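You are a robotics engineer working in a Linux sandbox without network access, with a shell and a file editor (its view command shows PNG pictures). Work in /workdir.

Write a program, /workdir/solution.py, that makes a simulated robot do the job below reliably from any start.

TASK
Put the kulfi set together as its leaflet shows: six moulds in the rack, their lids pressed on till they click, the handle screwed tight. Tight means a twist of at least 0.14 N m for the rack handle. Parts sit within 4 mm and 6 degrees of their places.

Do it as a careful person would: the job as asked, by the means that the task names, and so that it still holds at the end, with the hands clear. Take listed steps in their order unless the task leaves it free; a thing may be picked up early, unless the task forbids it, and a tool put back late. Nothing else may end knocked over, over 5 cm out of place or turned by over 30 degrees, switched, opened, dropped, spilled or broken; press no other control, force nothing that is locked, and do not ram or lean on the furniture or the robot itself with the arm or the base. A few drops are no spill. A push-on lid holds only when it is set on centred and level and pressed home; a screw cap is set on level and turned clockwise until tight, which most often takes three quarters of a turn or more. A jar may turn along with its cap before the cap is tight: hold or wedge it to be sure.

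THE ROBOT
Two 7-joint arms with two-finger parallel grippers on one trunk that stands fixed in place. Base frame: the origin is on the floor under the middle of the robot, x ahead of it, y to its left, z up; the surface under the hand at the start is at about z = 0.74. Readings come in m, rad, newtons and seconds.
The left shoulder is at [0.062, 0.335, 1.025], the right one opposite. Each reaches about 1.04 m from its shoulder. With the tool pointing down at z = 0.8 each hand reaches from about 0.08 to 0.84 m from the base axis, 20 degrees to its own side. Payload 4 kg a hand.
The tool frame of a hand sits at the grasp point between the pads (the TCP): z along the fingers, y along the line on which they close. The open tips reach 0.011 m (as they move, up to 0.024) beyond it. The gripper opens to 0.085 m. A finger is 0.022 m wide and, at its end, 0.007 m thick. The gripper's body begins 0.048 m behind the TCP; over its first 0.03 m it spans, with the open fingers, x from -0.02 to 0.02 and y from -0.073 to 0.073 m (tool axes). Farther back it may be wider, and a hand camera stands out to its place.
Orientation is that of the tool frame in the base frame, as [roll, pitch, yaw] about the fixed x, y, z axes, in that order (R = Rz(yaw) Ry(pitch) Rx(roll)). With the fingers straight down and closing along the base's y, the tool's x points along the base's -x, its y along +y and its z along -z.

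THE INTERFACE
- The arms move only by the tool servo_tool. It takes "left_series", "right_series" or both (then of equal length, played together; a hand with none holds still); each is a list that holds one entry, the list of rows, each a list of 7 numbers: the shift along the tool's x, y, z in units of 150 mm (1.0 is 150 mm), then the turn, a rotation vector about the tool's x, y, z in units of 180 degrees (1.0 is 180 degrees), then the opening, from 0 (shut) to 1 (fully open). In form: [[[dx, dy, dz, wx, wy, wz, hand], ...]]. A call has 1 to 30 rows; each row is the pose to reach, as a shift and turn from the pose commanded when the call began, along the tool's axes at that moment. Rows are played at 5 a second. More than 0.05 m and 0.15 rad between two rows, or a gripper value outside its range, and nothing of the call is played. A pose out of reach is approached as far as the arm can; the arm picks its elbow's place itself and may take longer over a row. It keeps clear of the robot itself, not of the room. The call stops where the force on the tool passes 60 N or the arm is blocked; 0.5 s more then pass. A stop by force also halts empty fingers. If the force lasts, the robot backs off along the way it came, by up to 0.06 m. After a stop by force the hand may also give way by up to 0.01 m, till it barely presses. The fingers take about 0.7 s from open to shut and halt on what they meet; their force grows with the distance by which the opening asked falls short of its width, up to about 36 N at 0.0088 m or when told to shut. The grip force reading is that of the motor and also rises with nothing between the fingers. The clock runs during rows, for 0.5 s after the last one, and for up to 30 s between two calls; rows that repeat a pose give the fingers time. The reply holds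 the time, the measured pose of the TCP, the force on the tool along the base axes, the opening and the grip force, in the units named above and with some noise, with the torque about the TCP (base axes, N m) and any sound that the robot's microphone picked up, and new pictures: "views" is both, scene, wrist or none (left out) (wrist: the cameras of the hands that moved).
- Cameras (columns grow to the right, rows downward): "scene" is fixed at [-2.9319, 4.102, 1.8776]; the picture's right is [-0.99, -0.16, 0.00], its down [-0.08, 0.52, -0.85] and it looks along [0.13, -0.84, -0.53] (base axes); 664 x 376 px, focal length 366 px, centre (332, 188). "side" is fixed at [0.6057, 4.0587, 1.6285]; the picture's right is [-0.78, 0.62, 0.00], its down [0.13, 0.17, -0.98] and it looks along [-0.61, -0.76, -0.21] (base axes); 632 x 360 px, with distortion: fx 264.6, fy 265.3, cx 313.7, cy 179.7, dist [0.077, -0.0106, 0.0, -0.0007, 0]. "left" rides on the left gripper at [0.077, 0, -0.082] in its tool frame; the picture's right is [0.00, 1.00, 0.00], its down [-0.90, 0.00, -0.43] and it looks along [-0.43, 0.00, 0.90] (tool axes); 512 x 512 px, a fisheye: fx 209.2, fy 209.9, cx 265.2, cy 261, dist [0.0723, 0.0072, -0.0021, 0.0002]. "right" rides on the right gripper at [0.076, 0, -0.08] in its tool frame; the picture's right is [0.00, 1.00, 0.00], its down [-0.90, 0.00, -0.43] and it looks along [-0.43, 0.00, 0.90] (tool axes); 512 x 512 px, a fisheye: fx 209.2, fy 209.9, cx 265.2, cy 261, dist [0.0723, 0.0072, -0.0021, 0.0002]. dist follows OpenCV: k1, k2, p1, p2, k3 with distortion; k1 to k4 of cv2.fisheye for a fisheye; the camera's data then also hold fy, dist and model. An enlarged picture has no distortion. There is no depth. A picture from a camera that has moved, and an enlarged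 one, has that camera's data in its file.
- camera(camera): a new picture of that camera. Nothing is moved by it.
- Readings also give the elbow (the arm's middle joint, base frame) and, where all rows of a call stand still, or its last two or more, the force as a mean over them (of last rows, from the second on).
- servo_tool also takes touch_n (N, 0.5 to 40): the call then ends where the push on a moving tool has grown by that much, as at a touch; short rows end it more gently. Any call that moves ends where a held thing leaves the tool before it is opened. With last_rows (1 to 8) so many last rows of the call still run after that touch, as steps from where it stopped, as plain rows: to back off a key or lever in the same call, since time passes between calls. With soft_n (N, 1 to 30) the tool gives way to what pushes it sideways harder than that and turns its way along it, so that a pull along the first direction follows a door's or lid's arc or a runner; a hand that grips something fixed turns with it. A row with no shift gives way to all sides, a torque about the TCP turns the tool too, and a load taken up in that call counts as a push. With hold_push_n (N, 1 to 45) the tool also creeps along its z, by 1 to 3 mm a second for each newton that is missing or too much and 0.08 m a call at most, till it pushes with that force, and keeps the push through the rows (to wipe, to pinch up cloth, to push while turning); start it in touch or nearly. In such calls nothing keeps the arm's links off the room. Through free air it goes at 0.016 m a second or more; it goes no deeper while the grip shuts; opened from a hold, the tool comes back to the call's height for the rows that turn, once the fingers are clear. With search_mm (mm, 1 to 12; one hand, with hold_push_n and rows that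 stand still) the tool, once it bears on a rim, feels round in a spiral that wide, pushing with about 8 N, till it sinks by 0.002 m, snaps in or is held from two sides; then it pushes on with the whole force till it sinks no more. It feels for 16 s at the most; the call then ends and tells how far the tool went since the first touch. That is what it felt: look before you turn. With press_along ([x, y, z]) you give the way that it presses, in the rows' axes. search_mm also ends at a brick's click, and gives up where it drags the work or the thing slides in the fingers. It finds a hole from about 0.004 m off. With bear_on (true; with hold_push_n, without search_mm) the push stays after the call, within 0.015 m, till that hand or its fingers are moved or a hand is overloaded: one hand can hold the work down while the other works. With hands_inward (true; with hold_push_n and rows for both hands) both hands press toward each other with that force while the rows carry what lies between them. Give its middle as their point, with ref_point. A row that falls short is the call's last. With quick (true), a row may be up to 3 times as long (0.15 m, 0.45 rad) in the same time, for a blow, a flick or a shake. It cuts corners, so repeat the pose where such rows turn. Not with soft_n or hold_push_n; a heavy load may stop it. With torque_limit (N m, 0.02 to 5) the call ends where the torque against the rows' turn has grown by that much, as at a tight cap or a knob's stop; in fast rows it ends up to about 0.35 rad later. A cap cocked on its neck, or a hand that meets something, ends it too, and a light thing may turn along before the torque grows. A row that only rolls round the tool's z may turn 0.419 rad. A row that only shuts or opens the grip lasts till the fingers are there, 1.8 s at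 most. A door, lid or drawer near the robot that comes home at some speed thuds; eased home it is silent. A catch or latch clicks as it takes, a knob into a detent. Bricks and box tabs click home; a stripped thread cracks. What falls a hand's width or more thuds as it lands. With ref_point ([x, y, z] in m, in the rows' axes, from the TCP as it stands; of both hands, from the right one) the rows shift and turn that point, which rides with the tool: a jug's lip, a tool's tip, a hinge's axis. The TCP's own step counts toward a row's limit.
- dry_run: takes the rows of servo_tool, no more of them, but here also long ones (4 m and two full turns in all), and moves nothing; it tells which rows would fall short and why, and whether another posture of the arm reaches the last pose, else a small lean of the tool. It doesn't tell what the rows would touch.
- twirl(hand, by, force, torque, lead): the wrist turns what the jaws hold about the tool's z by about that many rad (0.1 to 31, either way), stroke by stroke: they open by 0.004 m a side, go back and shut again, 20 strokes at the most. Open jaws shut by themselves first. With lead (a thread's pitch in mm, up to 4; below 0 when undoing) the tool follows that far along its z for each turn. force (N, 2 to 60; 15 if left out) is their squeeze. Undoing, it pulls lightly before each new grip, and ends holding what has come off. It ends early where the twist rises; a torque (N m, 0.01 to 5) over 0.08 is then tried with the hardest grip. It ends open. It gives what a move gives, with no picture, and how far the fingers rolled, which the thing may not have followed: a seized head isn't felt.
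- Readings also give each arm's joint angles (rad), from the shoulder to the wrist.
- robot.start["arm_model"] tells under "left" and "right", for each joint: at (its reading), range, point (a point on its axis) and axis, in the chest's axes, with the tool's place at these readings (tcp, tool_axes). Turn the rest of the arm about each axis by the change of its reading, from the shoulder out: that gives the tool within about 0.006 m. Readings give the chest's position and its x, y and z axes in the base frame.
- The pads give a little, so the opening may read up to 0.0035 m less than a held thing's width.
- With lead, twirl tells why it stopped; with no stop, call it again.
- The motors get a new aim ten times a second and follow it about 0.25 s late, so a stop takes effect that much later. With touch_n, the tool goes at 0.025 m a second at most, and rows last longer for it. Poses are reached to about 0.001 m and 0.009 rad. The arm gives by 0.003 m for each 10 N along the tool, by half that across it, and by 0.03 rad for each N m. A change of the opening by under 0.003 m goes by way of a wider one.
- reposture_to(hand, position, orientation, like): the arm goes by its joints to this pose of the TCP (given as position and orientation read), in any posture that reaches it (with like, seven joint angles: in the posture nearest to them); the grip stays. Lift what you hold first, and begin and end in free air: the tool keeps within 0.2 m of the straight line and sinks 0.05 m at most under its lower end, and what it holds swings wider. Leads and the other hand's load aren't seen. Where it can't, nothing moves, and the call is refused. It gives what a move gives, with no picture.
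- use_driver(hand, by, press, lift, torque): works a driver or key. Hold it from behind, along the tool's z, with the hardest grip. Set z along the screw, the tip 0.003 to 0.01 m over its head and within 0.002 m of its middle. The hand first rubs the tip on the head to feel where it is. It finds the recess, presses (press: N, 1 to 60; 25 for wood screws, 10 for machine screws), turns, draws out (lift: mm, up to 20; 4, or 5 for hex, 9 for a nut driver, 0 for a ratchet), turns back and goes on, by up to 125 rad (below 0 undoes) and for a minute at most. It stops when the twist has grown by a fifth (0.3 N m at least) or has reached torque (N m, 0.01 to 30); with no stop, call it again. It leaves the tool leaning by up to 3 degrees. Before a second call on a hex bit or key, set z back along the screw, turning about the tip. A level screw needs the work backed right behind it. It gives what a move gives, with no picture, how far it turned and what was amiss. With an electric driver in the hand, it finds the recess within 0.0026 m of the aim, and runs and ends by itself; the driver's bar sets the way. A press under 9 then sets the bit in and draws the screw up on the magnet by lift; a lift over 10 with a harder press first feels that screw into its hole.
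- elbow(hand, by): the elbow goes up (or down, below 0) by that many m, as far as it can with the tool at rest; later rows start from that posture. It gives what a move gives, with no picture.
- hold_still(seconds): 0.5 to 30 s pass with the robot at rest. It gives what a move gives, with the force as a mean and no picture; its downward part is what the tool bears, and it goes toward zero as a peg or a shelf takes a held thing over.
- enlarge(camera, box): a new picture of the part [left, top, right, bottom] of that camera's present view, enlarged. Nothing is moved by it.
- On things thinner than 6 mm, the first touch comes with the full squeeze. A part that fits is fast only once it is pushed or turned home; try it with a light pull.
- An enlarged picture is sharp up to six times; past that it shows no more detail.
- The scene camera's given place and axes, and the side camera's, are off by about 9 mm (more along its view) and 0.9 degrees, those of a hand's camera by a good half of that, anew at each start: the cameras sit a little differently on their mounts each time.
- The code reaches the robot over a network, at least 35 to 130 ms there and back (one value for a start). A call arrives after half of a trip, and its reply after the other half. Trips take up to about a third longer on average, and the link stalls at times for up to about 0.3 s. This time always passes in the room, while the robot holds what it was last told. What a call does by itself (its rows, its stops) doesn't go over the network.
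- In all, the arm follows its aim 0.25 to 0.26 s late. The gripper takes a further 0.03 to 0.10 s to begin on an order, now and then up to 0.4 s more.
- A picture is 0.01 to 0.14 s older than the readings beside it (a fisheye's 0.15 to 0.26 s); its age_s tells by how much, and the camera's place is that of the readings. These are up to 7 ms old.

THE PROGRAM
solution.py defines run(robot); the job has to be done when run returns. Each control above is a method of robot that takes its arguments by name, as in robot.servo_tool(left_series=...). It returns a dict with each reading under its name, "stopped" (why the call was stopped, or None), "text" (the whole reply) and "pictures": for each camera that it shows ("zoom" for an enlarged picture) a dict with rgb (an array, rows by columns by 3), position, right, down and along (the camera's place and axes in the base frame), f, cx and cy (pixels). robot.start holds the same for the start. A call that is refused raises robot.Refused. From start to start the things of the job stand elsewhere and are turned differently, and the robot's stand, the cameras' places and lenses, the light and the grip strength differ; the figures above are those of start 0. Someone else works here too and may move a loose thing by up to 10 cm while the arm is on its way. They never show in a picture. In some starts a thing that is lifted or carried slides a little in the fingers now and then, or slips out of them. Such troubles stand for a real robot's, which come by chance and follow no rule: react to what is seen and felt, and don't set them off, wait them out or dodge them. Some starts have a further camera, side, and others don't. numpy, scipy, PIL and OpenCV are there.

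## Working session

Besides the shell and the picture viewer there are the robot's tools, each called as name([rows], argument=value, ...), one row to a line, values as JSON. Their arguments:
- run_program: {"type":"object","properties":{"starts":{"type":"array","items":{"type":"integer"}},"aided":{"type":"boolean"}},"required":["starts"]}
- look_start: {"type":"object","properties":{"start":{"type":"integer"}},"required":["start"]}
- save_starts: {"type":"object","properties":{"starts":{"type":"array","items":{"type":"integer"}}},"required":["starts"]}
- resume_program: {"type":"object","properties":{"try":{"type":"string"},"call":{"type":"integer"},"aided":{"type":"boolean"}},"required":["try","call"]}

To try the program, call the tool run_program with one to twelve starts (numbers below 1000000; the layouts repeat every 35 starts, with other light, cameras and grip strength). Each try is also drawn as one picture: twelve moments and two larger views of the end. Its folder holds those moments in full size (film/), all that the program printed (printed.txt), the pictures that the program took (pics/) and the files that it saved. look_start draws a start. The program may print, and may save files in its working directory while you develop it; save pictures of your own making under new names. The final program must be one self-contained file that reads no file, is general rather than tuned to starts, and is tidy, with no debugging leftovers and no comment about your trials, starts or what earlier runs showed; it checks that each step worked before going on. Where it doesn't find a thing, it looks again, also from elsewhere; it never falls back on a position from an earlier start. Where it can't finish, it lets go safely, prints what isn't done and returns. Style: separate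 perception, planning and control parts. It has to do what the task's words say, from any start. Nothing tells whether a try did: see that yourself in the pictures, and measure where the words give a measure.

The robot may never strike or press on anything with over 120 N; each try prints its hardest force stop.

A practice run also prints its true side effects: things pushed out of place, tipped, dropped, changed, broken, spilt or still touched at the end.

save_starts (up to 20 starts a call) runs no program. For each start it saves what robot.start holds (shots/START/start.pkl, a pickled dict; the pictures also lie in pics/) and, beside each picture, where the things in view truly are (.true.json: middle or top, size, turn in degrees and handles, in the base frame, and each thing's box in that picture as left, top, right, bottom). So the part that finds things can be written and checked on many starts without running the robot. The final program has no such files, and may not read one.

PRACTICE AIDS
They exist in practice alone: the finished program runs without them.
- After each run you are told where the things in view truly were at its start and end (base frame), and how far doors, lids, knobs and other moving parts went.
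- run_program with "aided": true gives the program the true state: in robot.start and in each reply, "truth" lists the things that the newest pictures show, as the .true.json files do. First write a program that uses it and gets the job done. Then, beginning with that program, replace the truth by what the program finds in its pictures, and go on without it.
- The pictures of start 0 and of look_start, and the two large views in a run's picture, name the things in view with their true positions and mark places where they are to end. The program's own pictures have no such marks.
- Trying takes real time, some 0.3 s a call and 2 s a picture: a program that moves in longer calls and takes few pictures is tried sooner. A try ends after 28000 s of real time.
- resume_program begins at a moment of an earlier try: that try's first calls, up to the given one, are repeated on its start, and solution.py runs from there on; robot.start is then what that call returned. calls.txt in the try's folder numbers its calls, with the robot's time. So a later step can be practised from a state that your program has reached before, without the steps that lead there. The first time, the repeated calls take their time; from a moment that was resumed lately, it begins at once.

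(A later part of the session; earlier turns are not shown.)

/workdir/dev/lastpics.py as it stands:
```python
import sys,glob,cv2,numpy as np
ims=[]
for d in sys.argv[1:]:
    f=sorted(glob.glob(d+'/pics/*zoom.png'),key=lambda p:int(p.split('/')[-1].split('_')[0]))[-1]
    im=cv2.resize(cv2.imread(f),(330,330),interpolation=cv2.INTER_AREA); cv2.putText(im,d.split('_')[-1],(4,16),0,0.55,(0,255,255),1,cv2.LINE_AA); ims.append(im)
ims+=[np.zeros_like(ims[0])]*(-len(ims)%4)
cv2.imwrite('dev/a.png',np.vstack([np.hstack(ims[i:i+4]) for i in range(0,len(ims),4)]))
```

run_program(starts=[20,21,22,23,24,25,26,27,28,29,30,31], aided=false)

```text
start 20: the program ran to its end; ended at 1097 s after 566 calls; force stops 0; side effects: none; picture: runs/031_start20/film.png
truly, at the start (base frame, m): kulfi rack middle [0.59, -0.148, 0.773], turned 180.0 degrees; kulfi mould middle [0.459, 0.03, 0.752], turned 141.0 degrees; kulfi mould middle [0.485, -0.336, 0.752], turned -53.0 degrees; kulfi mould middle [0.609, 0.033, 0.752], turned 158.0 degrees; kulfi mould middle [0.595, -0.339, 0.752], turned 8.0 degrees; kulfi mould middle [0.732, -0.081, 0.752], turned 135.0 degrees; kulfi mould middle [0.687, -0.313, 0.752], turned -18.0 degrees; green mould lid middle [0.619, 0.188, 0.747], turned 4.0 degrees; yellow mould lid middle [0.83, -0.448, 0.747], turned -163.0 degrees; pink mould lid middle [0.311, 0.048, 0.747], turned 176.0 degrees; green mould lid middle [0.869, -0.301, 0.747], turned 4.0 degrees; yellow mould lid middle [0.488, 0.151, 0.747], turned 20.0 degrees; pink mould lid middle [0.544, -0.432, 0.747], turned -154.0 degrees; rack handle middle [0.707, -0.188, 0.783], turned 0.0 degrees; crown cover middle [0.715, 0.255, 0.747], turned -90.0 degrees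; pan support middle [0.595, 0.38, 0.766], turned -90.0 degrees
truly, at the end (base frame, m): kulfi rack middle [0.59, -0.149, 0.773], turned 179.0 degrees; kulfi mould middle [0.65, -0.15, 0.787], turned -79.0 degrees; kulfi mould middle [0.533, -0.147, 0.787], turned -16.0 degrees; kulfi mould middle [0.622, -0.099, 0.787], turned -77.0 degrees; kulfi mould middle [0.619, -0.199, 0.787], turned 57.0 degrees; kulfi mould middle [0.561, -0.199, 0.787], turned 13.0 degrees; kulfi mould middle [0.564, -0.097, 0.787], turned -62.0 degrees; green mould lid middle [0.619, -0.199, 0.829], turned -42.0 degrees; yellow mould lid middle [0.533, -0.147, 0.829], turned 166.0 degrees; pink mould lid middle [0.622, -0.099, 0.829], turned 115.0 degrees; green mould lid middle [0.564, -0.097, 0.829], turned 32.0 degrees; yellow mould lid middle [0.65, -0.15, 0.829], turned 34.0 degrees; pink mould lid middle [0.561, -0.199, 0.829], turned -66.0 degrees; rack handle middle [0.59, -0.149, 0.837], turned 28.0 degrees; pan support middle [0.595, 0.38, 0.766], turned -90.0 degrees
Done; the handle was tightened with 0.28 N m.

start 21: the program ran to its end; ended at 1048 s after 548 calls; force stops 0; side effects: none; picture: runs/031_start21/film.png
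truly, at the start (base frame, m): kulfi rack middle [0.577, -0.134, 0.773], turned -92.0 degrees; kulfi mould middle [0.515, 0.042, 0.752], turned 165.0 degrees; kulfi mould middle [0.533, -0.306, 0.752], turned -3.0 degrees; kulfi mould middle [0.619, 0.04, 0.752], turned 146.0 degrees; kulfi mould middle [0.617, -0.326, 0.752], turned -10.0 degrees; kulfi mould middle [0.762, -0.087, 0.752], turned 128.0 degrees; kulfi mould middle [0.707, -0.291, 0.752], turned -44.0 degrees; green mould lid middle [0.436, 0.009, 0.747], turned -117.0 degrees; yellow mould lid middle [0.746, -0.433, 0.747], turned -84.0 degrees; pink mould lid middle [0.77, 0.152, 0.747], turned 9.0 degrees; green mould lid middle [0.793, -0.193, 0.747], turned -159.0 degrees; yellow mould lid middle [0.506, 0.217, 0.747], turned -62.0 degrees; pink mould lid middle [0.422, -0.388, 0.747], turned 113.0 degrees; rack handle middle [0.446, -0.281, 0.783], turned 34.0 degrees
truly, at the end (base frame, m): kulfi rack middle [0.578, -0.135, 0.773], turned -92.0 degrees; kulfi mould middle [0.628, -0.166, 0.787], turned 12.0 degrees; kulfi mould middle [0.579, -0.078, 0.787], turned -47.0 degrees; kulfi mould middle [0.631, -0.108, 0.787], turned -80.0 degrees; kulfi mould middle [0.577, -0.192, 0.787], turned 132.0 degrees; kulfi mould middle [0.528, -0.164, 0.787], turned 29.0 degrees; kulfi mould middle [0.527, -0.104, 0.787], turned -32.0 degrees; green mould lid middle [0.579, -0.078, 0.829], turned -134.0 degrees; yellow mould lid middle [0.527, -0.104, 0.829], turned -114.0 degrees; pink mould lid middle [0.528, -0.164, 0.829], turned -37.0 degrees; green mould lid middle [0.577, -0.192, 0.829], turned 170.0 degrees; yellow mould lid middle [0.628, -0.166, 0.829], turned -93.0 degrees; pink mould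 lid middle [0.631, -0.108, 0.829], turned 82.0 degrees; rack handle middle [0.578, -0.135, 0.837], turned 56.0 degrees; pan support middle [0.595, 0.38, 0.766], turned -90.0 degrees
Done; the handle was tightened with 0.23 N m.

start 22: the program ran to its end; ended at 1110 s after 592 calls; force stops 0; side effects: none; picture: runs/031_start22/film.png
truly, at the start (base frame, m): kulfi rack middle [0.628, -0.112, 0.773], turned -88.0 degrees; kulfi mould middle [0.533, 0.076, 0.752], turned 156.0 degrees; kulfi mould middle [0.542, -0.338, 0.752], turned -17.0 degrees; kulfi mould middle [0.604, 0.047, 0.752], turned 166.0 degrees; kulfi mould middle [0.615, -0.292, 0.752], turned -16.0 degrees; kulfi mould middle [0.801, -0.041, 0.752], turned 127.0 degrees; kulfi mould middle [0.711, -0.322, 0.752], turned -13.0 degrees; green mould lid middle [0.481, -0.171, 0.747], turned 75.0 degrees; yellow mould lid middle [0.826, -0.161, 0.747], turned 139.0 degrees; pink mould lid middle [0.345, -0.104, 0.747], turned -20.0 degrees; green mould lid middle [0.39, -0.26, 0.747], turned -146.0 degrees; yellow mould lid middle [0.646, 0.135, 0.747], turned -105.0 degrees; pink mould lid middle [0.812, -0.241, 0.747], turned 156.0 degrees; rack handle middle [0.731, -0.409, 0.783], turned 12.0 degrees; crown cover middle [0.715, 0.255, 0.747], turned -90.0 degrees; pan support middle [0.595, 0.38, 0.766], turned -90.0 degrees
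truly, at the end (base frame, m): kulfi rack middle [0.627, -0.113, 0.773], turned -89.0 degrees; kulfi mould middle [0.676, -0.083, 0.787], turned -73.0 degrees; kulfi mould middle [0.628, -0.17, 0.787], turned 45.0 degrees; kulfi mould middle [0.678, -0.142, 0.787], turned 17.0 degrees; kulfi mould middle [0.626, -0.053, 0.787], turned -42.0 degrees; kulfi mould middle [0.577, -0.142, 0.787], turned 62.0 degrees; kulfi mould middle [0.576, -0.083, 0.787], turned -29.0 degrees; green mould lid middle [0.626, -0.053, 0.829], turned 121.0 degrees; yellow mould lid middle [0.576, -0.083, 0.829], turned -176.0 degrees; pink mould lid middle [0.676, -0.083, 0.829], turned -18.0 degrees; green mould lid middle [0.628, -0.17, 0.829], turned -100.0 degrees; yellow mould lid middle [0.678, -0.142, 0.829], turned -104.0 degrees; pink mould lid middle [0.577, -0.142, 0.829], turned -127.0 degrees; rack handle middle [0.627, -0.113, 0.837], turned 0.0 degrees; pan support middle [0.595, 0.38, 0.766], turned -90.0 degrees
Done; the handle was tightened with 0.25 N m.

start 23: the program ran to its end; ended at 1173 s after 591 calls; force stops 0; side effects: none; picture: runs/031_start23/film.png
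truly, at the start (base frame, m): kulfi rack middle [0.595, -0.15, 0.773], turned -92.0 degrees; kulfi mould middle [0.461, -0.064, 0.752], turned 167.0 degrees; kulfi mould middle [0.405, -0.197, 0.752], turned -56.0 degrees; kulfi mould middle [0.558, 0.07, 0.752], turned 139.0 degrees; kulfi mould middle [0.595, -0.35, 0.752], turned -33.0 degrees; kulfi mould middle [0.679, 0.032, 0.752], turned 173.0 degrees; kulfi mould middle [0.674, -0.341, 0.752], turned -26.0 degrees; green mould lid middle [0.739, -0.093, 0.747], turned 74.0 degrees; yellow mould lid middle [0.742, -0.412, 0.747], turned 6.0 degrees; pink mould lid middle [0.545, 0.171, 0.747], turned -101.0 degrees; green mould lid middle [0.489, -0.388, 0.747], turned 94.0 degrees; yellow mould lid middle [0.674, 0.132, 0.747], turned -50.0 degrees; pink mould lid middle [0.753, -0.275, 0.747], turned -118.0 degrees; rack handle middle [0.719, -0.183, 0.783], turned -9.0 degrees
truly, at the end (base frame, m): kulfi rack middle [0.596, -0.15, 0.773], turned -93.0 degrees; kulfi mould middle [0.644, -0.181, 0.787], turned 56.0 degrees; kulfi mould middle [0.548, -0.119, 0.787], turned -48.0 degrees; kulfi mould middle [0.647, -0.124, 0.787], turned -77.0 degrees; kulfi mould middle [0.545, -0.175, 0.787], turned 11.0 degrees; kulfi mould middle [0.6, -0.093, 0.787], turned -80.0 degrees; kulfi mould middle [0.592, -0.209, 0.787], turned 56.0 degrees; green mould lid middle [0.592, -0.209, 0.829], turned 11.0 degrees; yellow mould lid middle [0.644, -0.181, 0.829], turned 48.0 degrees; pink mould lid middle [0.647, -0.124, 0.829], turned 147.0 degrees; green mould lid middle [0.6, -0.093, 0.829], turned 120.0 degrees; yellow mould lid middle [0.548, -0.119, 0.829], turned -83.0 degrees; pink mould lid middle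 [0.545, -0.175, 0.829], turned -121.0 degrees; rack handle middle [0.596, -0.15, 0.837], turned 19.0 degrees; pan support middle [0.595, 0.38, 0.766], turned -90.0 degrees
Done; the handle was tightened with 0.23 N m.

start 24: the program ran to its end; ended at 1646 s after 774 calls; force stops 0; side effects: none; picture: runs/031_start24/film.png
truly, at the start (base frame, m): kulfi rack middle [0.613, -0.139, 0.773], turned -85.0 degrees; kulfi mould middle [0.516, 0.025, 0.752], turned 166.0 degrees; kulfi mould middle [0.514, -0.348, 0.752], turned -42.0 degrees; kulfi mould middle [0.598, 0.071, 0.752], turned 174.0 degrees; kulfi mould middle [0.597, -0.302, 0.752], turned -10.0 degrees; kulfi mould middle [0.714, 0.032, 0.752], turned 152.0 degrees; kulfi mould middle [0.687, -0.321, 0.752], turned -18.0 degrees; green mould lid middle [0.538, 0.211, 0.747], turned -49.0 degrees; yellow mould lid middle [0.746, -0.438, 0.747], turned 125.0 degrees; pink mould lid middle [0.377, -0.036, 0.747], turned -113.0 degrees; green mould lid middle [0.313, -0.331, 0.747], turned -84.0 degrees; yellow mould lid middle [0.826, 0.156, 0.747], turned 7.0 degrees; pink mould lid middle [0.607, -0.416, 0.747], turned -142.0 degrees; rack handle middle [0.44, -0.254, 0.783], turned -48.0 degrees; crown cover middle [0.715, 0.255, 0.747], turned -90.0 degrees
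truly, at the end (base frame, m): kulfi rack middle [0.613, -0.139, 0.773], turned -87.0 degrees; kulfi mould middle [0.662, -0.107, 0.787], turned -72.0 degrees; kulfi mould middle [0.563, -0.113, 0.787], turned -40.0 degrees; kulfi mould middle [0.664, -0.164, 0.787], turned -86.0 degrees; kulfi mould middle [0.618, -0.198, 0.787], turned -12.0 degrees; kulfi mould middle [0.566, -0.17, 0.787], turned 2.0 degrees; kulfi mould middle [0.61, -0.081, 0.787], turned -44.0 degrees; green mould lid middle [0.61, -0.081, 0.829], turned -104.0 degrees; yellow mould lid middle [0.563, -0.113, 0.829], turned 99.0 degrees; pink mould lid middle [0.662, -0.107, 0.829], turned 131.0 degrees; green mould lid middle [0.618, -0.198, 0.829], turned 53.0 degrees; yellow mould lid middle [0.664, -0.164, 0.829], turned 27.0 degrees; pink mould lid middle [0.566, -0.17, 0.829], turned 177.0 degrees; rack handle middle [0.613, -0.139, 0.837], turned -27.0 degrees; pan support middle [0.595, 0.38, 0.766], turned -90.0 degrees
Looking again, since the mould is no longer where it was.
Looking again, since the mould is no longer where it was.
Looking again, since the mould is no longer where it was.
Done; the handle was tightened with 0.37 N m.

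start 25: the program ran to its end; ended at 1124 s after 566 calls; force stops 0; side effects: none; picture: runs/031_start25/film.png
truly, at the start (base frame, m): kulfi rack middle [0.597, -0.11, 0.773], turned -87.0 degrees; kulfi mould middle [0.455, 0.043, 0.752], turned -168.0 degrees; kulfi mould middle [0.51, -0.325, 0.752], turned -10.0 degrees; kulfi mould middle [0.595, 0.089, 0.752], turned -165.0 degrees; kulfi mould middle [0.59, -0.305, 0.752], turned -13.0 degrees; kulfi mould middle [0.767, 0.026, 0.752], turned 167.0 degrees; kulfi mould middle [0.772, -0.301, 0.752], turned -18.0 degrees; green mould lid middle [0.648, 0.199, 0.747], turned 14.0 degrees; yellow mould lid middle [0.719, -0.389, 0.747], turned -98.0 degrees; pink mould lid middle [0.796, -0.074, 0.747], turned 69.0 degrees; green mould lid middle [0.504, -0.434, 0.747], turned -107.0 degrees; yellow mould lid middle [0.542, 0.227, 0.747], turned 153.0 degrees; pink mould lid middle [0.628, -0.426, 0.747], turned -106.0 degrees; rack handle middle [0.433, -0.295, 0.783], turned -44.0 degrees; crown cover middle [0.715, 0.255, 0.747], turned -90.0 degrees; pan support middle [0.595, 0.38, 0.766], turned -90.0 degrees
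truly, at the end (base frame, m): kulfi rack middle [0.6, -0.112, 0.773], turned -88.0 degrees; kulfi mould middle [0.598, -0.053, 0.787], turned -89.0 degrees; kulfi mould middle [0.548, -0.085, 0.787], turned -28.0 degrees; kulfi mould middle [0.648, -0.081, 0.787], turned -71.0 degrees; kulfi mould middle [0.65, -0.138, 0.787], turned 77.0 degrees; kulfi mould middle [0.602, -0.171, 0.787], turned 0.0 degrees; kulfi mould middle [0.55, -0.143, 0.787], turned 19.0 degrees; green mould lid middle [0.598, -0.053, 0.829], turned -43.0 degrees; yellow mould lid middle [0.65, -0.138, 0.829], turned -80.0 degrees; pink mould lid middle [0.55, -0.143, 0.829], turned 132.0 degrees; green mould lid middle [0.602, -0.171, 0.829], turned -90.0 degrees; yellow mould lid middle [0.548, -0.085, 0.829], turned 141.0 degrees; pink mould lid middle [0.648, -0.081, 0.829], turned -58.0 degrees; rack handle middle [0.6, -0.112, 0.837], turned -71.0 degrees; pan support middle [0.595, 0.38, 0.766], turned -90.0 degrees
Done; the handle was tightened with 0.34 N m.

start 26: the program ran to its end; ended at 1154 s after 581 calls; force stops 0; side effects: none; picture: runs/031_start26/film.png
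truly, at the start (base frame, m): kulfi rack middle [0.57, -0.177, 0.773], turned -78.0 degrees; kulfi mould middle [0.505, 0.018, 0.752], turned 176.0 degrees; kulfi mould middle [0.529, -0.382, 0.752], turned -45.0 degrees; kulfi mould middle [0.602, 0.003, 0.752], turned 149.0 degrees; kulfi mould middle [0.621, -0.373, 0.752], turned -18.0 degrees; kulfi mould middle [0.734, 0.022, 0.752], turned 150.0 degrees; kulfi mould middle [0.749, -0.248, 0.752], turned -46.0 degrees; green mould lid middle [0.831, -0.02, 0.747], turned 10.0 degrees; yellow mould lid middle [0.419, -0.233, 0.747], turned 176.0 degrees; pink mould lid middle [0.684, 0.127, 0.747], turned -11.0 degrees; green mould lid middle [0.363, -0.392, 0.747], turned -57.0 degrees; yellow mould lid middle [0.54, 0.135, 0.747], turned 124.0 degrees; pink mould lid middle [0.748, -0.355, 0.747], turned -96.0 degrees; rack handle middle [0.711, -0.128, 0.783], turned 28.0 degrees; crown cover middle [0.715, 0.205, 0.747], turned -90.0 degrees; pan support middle [0.595, 0.33, 0.766], turned -90.0 degrees
truly, at the end (base frame, m): kulfi rack middle [0.57, -0.177, 0.773], turned -79.0 degrees; kulfi mould middle [0.557, -0.12, 0.787], turned -79.0 degrees; kulfi mould middle [0.526, -0.216, 0.787], turned 52.0 degrees; kulfi mould middle [0.515, -0.157, 0.787], turned -34.0 degrees; kulfi mould middle [0.582, -0.233, 0.787], turned -2.0 degrees; kulfi mould middle [0.624, -0.196, 0.787], turned 133.0 degrees; green mould lid middle [0.557, -0.12, 0.829], turned -10.0 degrees; yellow mould lid middle [0.624, -0.196, 0.829], turned -112.0 degrees; pink mould lid middle [0.526, -0.216, 0.829], turned -88.0 degrees; green mould lid middle [0.582, -0.233, 0.829], turned -2.0 degrees; yellow mould lid middle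 [0.515, -0.157, 0.829], turned 132.0 degrees; pink mould lid middle [0.614, -0.137, 0.829], turned -10.0 degrees; rack handle middle [0.57, -0.177, 0.837], turned 25.0 degrees; pan support middle [0.595, 0.33, 0.766], turned -90.0 degrees
Looking again, since the yellow lid slipped out of the right hand.
Done; the handle was tightened with 0.28 N m.

start 27: the program ran to its end; ended at 1442 s after 706 calls; force stops 0; side effects: none; picture: runs/031_start27/film.png
truly, at the start (base frame, m): kulfi rack middle [0.735, -0.119, 0.773], turned -91.0 degrees; kulfi mould middle [0.486, 0.06, 0.752], turned 173.0 degrees; kulfi mould middle [0.501, -0.305, 0.752], turned -22.0 degrees; kulfi mould middle [0.578, 0.083, 0.752], turned 147.0 degrees; kulfi mould middle [0.599, -0.28, 0.752], turned -8.0 degrees; kulfi mould middle [0.744, 0.065, 0.752], turned 130.0 degrees; kulfi mould middle [0.692, -0.295, 0.752], turned -54.0 degrees; green mould lid middle [0.457, -0.112, 0.747], turned 90.0 degrees; yellow mould lid middle [0.806, -0.421, 0.747], turned 113.0 degrees; pink mould lid middle [0.504, 0.21, 0.747], turned -180.0 degrees; green mould lid middle [0.475, -0.188, 0.747], turned 29.0 degrees; yellow mould lid middle [0.593, 0.211, 0.747], turned -96.0 degrees; pink mould lid middle [0.555, -0.137, 0.747], turned -129.0 degrees; rack handle middle [0.735, 0.188, 0.783], turned -140.0 degrees; pan support middle [0.595, 0.38, 0.766], turned -90.0 degrees; crown cover middle [0.715, 0.255, 0.747], turned -90.0 degrees
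truly, at the end (base frame, m): kulfi rack middle [0.736, -0.12, 0.773], turned -92.0 degrees; kulfi mould middle [0.735, -0.178, 0.787], turned 13.0 degrees; kulfi mould middle [0.739, -0.062, 0.787], turned -33.0 degrees; kulfi mould middle [0.786, -0.093, 0.787], turned -62.0 degrees; kulfi mould middle [0.684, -0.147, 0.787], turned 58.0 degrees; kulfi mould middle [0.687, -0.087, 0.787], turned 57.0 degrees; kulfi mould middle [0.786, -0.149, 0.787], turned 43.0 degrees; green mould lid middle [0.735, -0.178, 0.829], turned 47.0 degrees; yellow mould lid middle [0.687, -0.087, 0.829], turned -175.0 degrees; pink mould lid middle [0.786, -0.093, 0.829], turned -137.0 degrees; green mould lid middle [0.739, -0.062, 0.829], turned -43.0 degrees; yellow mould lid middle [0.786, -0.149, 0.829], turned -127.0 degrees; pink mould lid middle [0.684, -0.147, 0.829], turned -88.0 degrees; rack handle middle [0.736, -0.12, 0.837], turned -138.0 degrees; pan support middle [0.595, 0.38, 0.766], turned -90.0 degrees
Looking again, since the rack is no longer where it was.
Looking again, since the rack is no longer where it was.
Looking again, since the rack is no longer where it was.
Looking again, since the rack is no longer where it was.
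Done; the handle was tightened with 0.24 N m.

start 28: the program ran to its end; ended at 1449 s after 689 calls; force stops 0; side effects: none; picture: runs/031_start28/film.png
truly, at the start (base frame, m): kulfi rack middle [0.59, -0.134, 0.773], turned -93.0 degrees; kulfi mould middle [0.507, 0.04, 0.752], turned 166.0 degrees; kulfi mould middle [0.541, -0.333, 0.752], turned -25.0 degrees; kulfi mould middle [0.61, 0.043, 0.752], turned 178.0 degrees; kulfi mould middle [0.616, -0.315, 0.752], turned -8.0 degrees; kulfi mould middle [0.758, 0.057, 0.752], turned 162.0 degrees; kulfi mould middle [0.704, -0.305, 0.752], turned 1.0 degrees; green mould lid middle [0.652, 0.137, 0.747], turned 80.0 degrees; yellow mould lid middle [0.68, -0.446, 0.747], turned -108.0 degrees; pink mould lid middle [0.374, 0.056, 0.747], turned 155.0 degrees; green mould lid middle [0.445, -0.219, 0.747], turned 155.0 degrees; yellow mould lid middle [0.736, -0.053, 0.747], turned -141.0 degrees; pink mould lid middle [0.748, -0.194, 0.747], turned 34.0 degrees; rack handle middle [0.715, 0.147, 0.783], turned 27.0 degrees; pan support middle [0.595, 0.38, 0.766], turned -90.0 degrees
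truly, at the end (base frame, m): kulfi rack middle [0.59, -0.133, 0.773], turned -95.0 degrees; kulfi mould middle [0.596, -0.075, 0.787], turned 11.0 degrees; kulfi mould middle [0.539, -0.158, 0.787], turned 10.0 degrees; kulfi mould middle [0.586, -0.19, 0.787], turned -5.0 degrees; kulfi mould middle [0.638, -0.167, 0.787], turned 9.0 degrees; kulfi mould middle [0.544, -0.101, 0.787], turned 27.0 degrees; kulfi mould middle [0.643, -0.107, 0.787], turned -48.0 degrees; green mould lid middle [0.586, -0.19, 0.829], turned 61.0 degrees; yellow mould lid middle [0.544, -0.101, 0.829], turned -113.0 degrees; pink mould lid middle [0.539, -0.158, 0.829], turned 77.0 degrees; green mould lid middle [0.596, -0.075, 0.829], turned -180.0 degrees; yellow mould lid middle [0.638, -0.167, 0.829], turned -100.0 degrees; pink mould lid middle [0.643, -0.107, 0.829], turned -32.0 degrees; rack handle middle [0.59, -0.133, 0.837], turned -22.0 degrees; pan support middle [0.595, 0.38, 0.766], turned -90.0 degrees
Looking again, since the way down isn't free for the right hand.
Looking again, since the way down isn't free for the right hand.
Looking again, since the way down isn't free for the right hand.
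Done; the handle was tightened with 0.34 N m.

start 29: the program ran to its end; ended at 1033 s after 534 calls; force stops 0; side effects: none; picture: runs/031_start29/film.png
truly, at the start (base frame, m): kulfi rack middle [0.539, -0.131, 0.773], turned -4.0 degrees; kulfi mould middle [0.55, 0.051, 0.752], turned 163.0 degrees; kulfi mould middle [0.591, -0.309, 0.752], turned -19.0 degrees; kulfi mould middle [0.665, 0.034, 0.752], turned 171.0 degrees; kulfi mould middle [0.665, -0.302, 0.752], turned -10.0 degrees; kulfi mould middle [0.812, 0.034, 0.752], turned 149.0 degrees; kulfi mould middle [0.779, -0.324, 0.752], turned 2.0 degrees; green mould lid middle [0.69, -0.201, 0.747], turned -97.0 degrees; yellow mould lid middle [0.663, -0.388, 0.747], turned -88.0 degrees; pink mould lid middle [0.502, 0.251, 0.747], turned -112.0 degrees; green mould lid middle [0.467, -0.337, 0.747], turned 123.0 degrees; yellow mould lid middle [0.62, 0.143, 0.747], turned -72.0 degrees; pink mould lid middle [0.785, -0.429, 0.747], turned 80.0 degrees; rack handle middle [0.79, -0.165, 0.783], turned 13.0 degrees
truly, at the end (base frame, m): kulfi rack middle [0.54, -0.131, 0.773], turned -5.0 degrees; kulfi mould middle [0.598, -0.134, 0.787], turned -82.0 degrees; kulfi mould middle [0.508, -0.179, 0.787], turned -4.0 degrees; kulfi mould middle [0.517, -0.078, 0.787], turned -20.0 degrees; kulfi mould middle [0.566, -0.184, 0.787], turned 26.0 degrees; kulfi mould middle [0.484, -0.127, 0.787], turned -36.0 degrees; green mould lid middle [0.566, -0.184, 0.829], turned -57.0 degrees; yellow mould lid middle [0.598, -0.134, 0.829], turned -16.0 degrees; pink mould lid middle [0.574, -0.084, 0.829], turned -87.0 degrees; green mould lid middle [0.517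, -0.078, 0.829], turned 180.0 degrees; yellow mould lid middle [0.484, -0.127, 0.829], turned -136.0 degrees; pink mould lid middle [0.508, -0.179, 0.829], turned 76.0 degrees; rack handle middle [0.54, -0.131, 0.837], turned 74.0 degrees
Done; the handle was tightened with 0.23 N m.

start 30: the program ran to its end; ended at 1212 s after 626 calls; force stops 0; side effects: none; picture: runs/031_start30/film.png
truly, at the start (base frame, m): kulfi rack middle [0.6, -0.109, 0.773], turned -91.0 degrees; kulfi mould middle [0.467, -0.039, 0.752], turned 156.0 degrees; kulfi mould middle [0.498, -0.297, 0.752], turned -38.0 degrees; kulfi mould middle [0.595, 0.044, 0.752], turned 159.0 degrees; kulfi mould middle [0.605, -0.305, 0.752], turned -19.0 degrees; kulfi mould middle [0.702, 0.059, 0.752], turned 130.0 degrees; kulfi mould middle [0.685, -0.338, 0.752], turned -41.0 degrees; green mould lid middle [0.428, -0.201, 0.747], turned 174.0 degrees; yellow mould lid middle [0.765, -0.169, 0.747], turned -142.0 degrees; pink mould lid middle [0.406, 0.148, 0.747], turned 73.0 degrees; green mould lid middle [0.524, -0.443, 0.747], turned 25.0 degrees; yellow mould lid middle [0.527, 0.123, 0.747], turned 59.0 degrees; pink mould lid middle [0.79, -0.338, 0.747], turned 57.0 degrees; rack handle middle [0.776, -0.051, 0.783], turned -1.0 degrees; pan support middle [0.595, 0.38, 0.766], turned -90.0 degrees
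truly, at the end (base frame, m): kulfi rack middle [0.601, -0.11, 0.773], turned -92.0 degrees; kulfi mould middle [0.652, -0.083, 0.787], turned 119.0 degrees; kulfi mould middle [0.603, -0.051, 0.787], turned -48.0 degrees; kulfi mould middle [0.649, -0.139, 0.787], turned 13.0 degrees; kulfi mould middle [0.549, -0.137, 0.787], turned -33.0 degrees; kulfi mould middle [0.599, -0.168, 0.787], turned 14.0 degrees; kulfi mould middle [0.551, -0.078, 0.787], turned -17.0 degrees; green mould lid middle [0.599, -0.168, 0.829], turned -173.0 degrees; yellow mould lid middle [0.551, -0.078, 0.829], turned -99.0 degrees; pink mould lid middle [0.549, -0.137, 0.829], turned 100.0 degrees; green mould lid middle [0.603, -0.051, 0.829], turned 68.0 degrees; yellow mould lid middle [0.649, -0.139, 0.829], turned -3.0 degrees; pink mould lid middle [0.652, -0.083, 0.829], turned 130.0 degrees; rack handle middle [0.601, -0.11, 0.837], turned -47.0 degrees; pan support middle [0.595, 0.38, 0.766], turned -90.0 degrees
The mould didn't go into its place.
Looking again, since the way down isn't free for the left hand.
Looking again, since the right fingers shut to 0.000 m, which doesn't fit the pink lid.
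Done; the handle was tightened with 0.26 N m.

start 31: the program ran to its end; ended at 1098 s after 568 calls; force stops 0; side effects: none; picture: runs/031_start31/film.png
truly, at the start (base frame, m): kulfi rack middle [0.62, -0.136, 0.773], turned 171.0 degrees; kulfi mould middle [0.462, -0.063, 0.752], turned 144.0 degrees; kulfi mould middle [0.425, -0.232, 0.752], turned -34.0 degrees; kulfi mould middle [0.589, 0.033, 0.752], turned 159.0 degrees; kulfi mould middle [0.601, -0.299, 0.752], turned -17.0 degrees; kulfi mould middle [0.779, -0.002, 0.752], turned 159.0 degrees; kulfi mould middle [0.699, -0.317, 0.752], turned -42.0 degrees; green mould lid middle [0.682, 0.14, 0.747], turned 91.0 degrees; yellow mould lid middle [0.777, -0.372, 0.747], turned -116.0 degrees; pink mould lid middle [0.479, 0.139, 0.747], turned -166.0 degrees; green mould lid middle [0.789, -0.28, 0.747], turned -149.0 degrees; yellow mould lid middle [0.582, 0.221, 0.747], turned 44.0 degrees; pink mould lid middle [0.584, -0.432, 0.747], turned 144.0 degrees; rack handle middle [0.765, -0.153, 0.783], turned -65.0 degrees; pan support middle [0.595, 0.38, 0.766], turned -90.0 degrees
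truly, at the end (base frame, m): kulfi rack middle [0.62, -0.136, 0.773], turned 170.0 degrees; kulfi mould middle [0.678, -0.146, 0.787], turned -72.0 degrees; kulfi mould middle [0.601, -0.083, 0.787], turned -39.0 degrees; kulfi mould middle [0.564, -0.126, 0.787], turned -26.0 degrees; kulfi mould middle [0.64, -0.19, 0.787], turned 21.0 degrees; kulfi mould middle [0.584, -0.18, 0.787], turned 64.0 degrees; green mould lid middle [0.601, -0.083, 0.829], turned 65.0 degrees; yellow mould lid middle [0.678, -0.146, 0.829], turned -81.0 degrees; pink mould lid middle [0.659, -0.092, 0.829], turned 109.0 degrees; green mould lid middle [0.64, -0.19, 0.829], turned -129.0 degrees; yellow mould lid middle [0.564, -0.126, 0.829], turned 34.0 degrees; pink mould lid middle [0.584, -0.18, 0.829], turned 164.0 degrees; rack handle middle [0.62, -0.136, 0.837], turned -44.0 degrees; pan support middle [0.595, 0.38, 0.766], turned -90.0 degrees
Done; the handle was tightened with 0.26 N m.
```

```bash
cd /workdir && python dev/lastpics.py runs/031_* && for s in 24 27 28 30; do echo "== $s"; cat runs/031_start$s/printed.txt; ls runs/031_start$s; done
```

```text
== 24
Looking again, since the mould is no longer where it was.
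Looking again, since the mould is no longer where it was.
Looking again, since the mould is no longer where it was.
Done; the handle was tightened with 0.37 N m.
calls.txt
film
film.png
pics
printed.txt
solution.py
== 27
Looking again, since the rack is no longer where it was.
Looking again, since the rack is no longer where it was.
Looking again, since the rack is no longer where it was.
Looking again, since the rack is no longer where it was.
Done; the handle was tightened with 0.24 N m.
calls.txt
film
film.png
pics
printed.txt
solution.py
== 28
Looking again, since the way down isn't free for the right hand.
Looking again, since the way down isn't free for the right hand.
Looking again, since the way down isn't free for the right hand.
Done; the handle was tightened with 0.34 N m.
calls.txt
film
film.png
pics
printed.txt
solution.py
== 30
The mould didn't go into its place.
Looking again, since the way down isn't free for the left hand.
Looking again, since the right fingers shut to 0.000 m, which doesn't fit the pink lid.
Done; the handle was tightened with 0.26 N m.
calls.txt
film
film.png
pics
printed.txt
solution.py
```

View /workdir/dev/a.png

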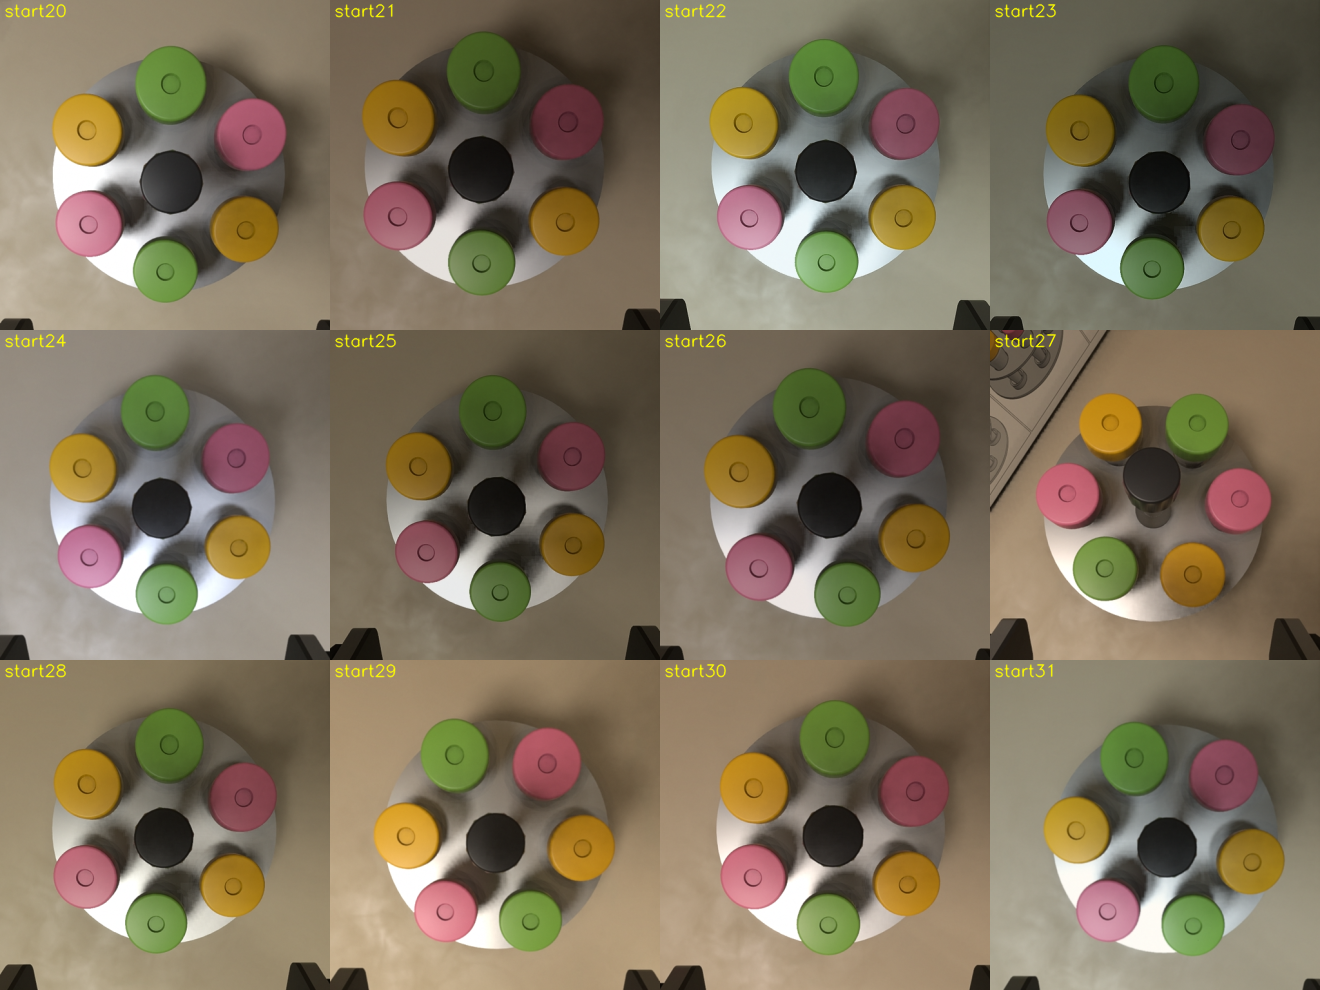

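```bash
cd /workdir && ls src dev && wc -l src/*.py && grep -n "no longer where\|way down isn't\|didn't go into" solution.py
```

```text
dev:
a.png
b.png
base.py
body1.py
body2.py
c1.py
c2.py
c3.py
case_020_start38.pkl
case_020_start43.pkl
case_020_start46.pkl
case_020_start48.pkl
case_021_start70.pkl
case_021_start75.pkl
case_021_start76.pkl
case_021_start79.pkl
case_021_start82.pkl
case_021_start84.pkl
case_021_start86.pkl
case_021_start87.pkl
case_022_start121.pkl
cases.py
chaos.py
collect.py
d1.py
d2.py
d3.py
d4.py
d5.py
d6.py
d7.py
d8.py
d9.py
drops.py
e1.py
e2.py
e3.py
e4.py
e5.py
ed.py
f1.py
f2.py
f3.py
f4.py
fake.py
fall.py
g1.py
g10.py
g11.py
g2.py
g3.py
g4.py
g5.py
g6.py
g7.py
g8.py
g9.py
h1.py
h2.py
h3.py
h3.txt
h4.py
h5.py
h6.py
k1.py
k2.py
k3.py
k4.py
k5.py
k6.py
kin.py
lastpics.py
lib.py
mem.py
mkres.py
mkresume.py
o1.py
o_a.txt
o_b.txt
p1.py
s1.py
s2.py
sheet.py
stuck.pkl
sub.py
t1.py
t2.py
t3.py
t4.py
t5.py
v1.py
v10.py
v2.py
v3.py
v4.py
v5.py
v6.py
v7.py
v8.py
v9.py
vis0.py
wrap.py

src:
00_head.py
10_shapes.py
20_view.py
25_find.py
30_plan.py
40_arm.py
50_job.py
    17 src/00_head.py
   241 src/10_shapes.py
   228 src/20_view.py
   461 src/25_find.py
   492 src/30_plan.py
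   126 src/40_arm.py
   558 src/50_job.py
  2123 total
1622:            raise Mishap(f"the way down isn't free for the {arm.hand} hand")
1715:            raise Mishap(f"the {moved.name} is no longer where it was")
1726:            raise Mishap(f"the {part.name} is no longer where it was")
1734:            raise Mishap("the rack is no longer where it was")
1890:            print(f"The {arm.load.name} didn't go into its place.")
```

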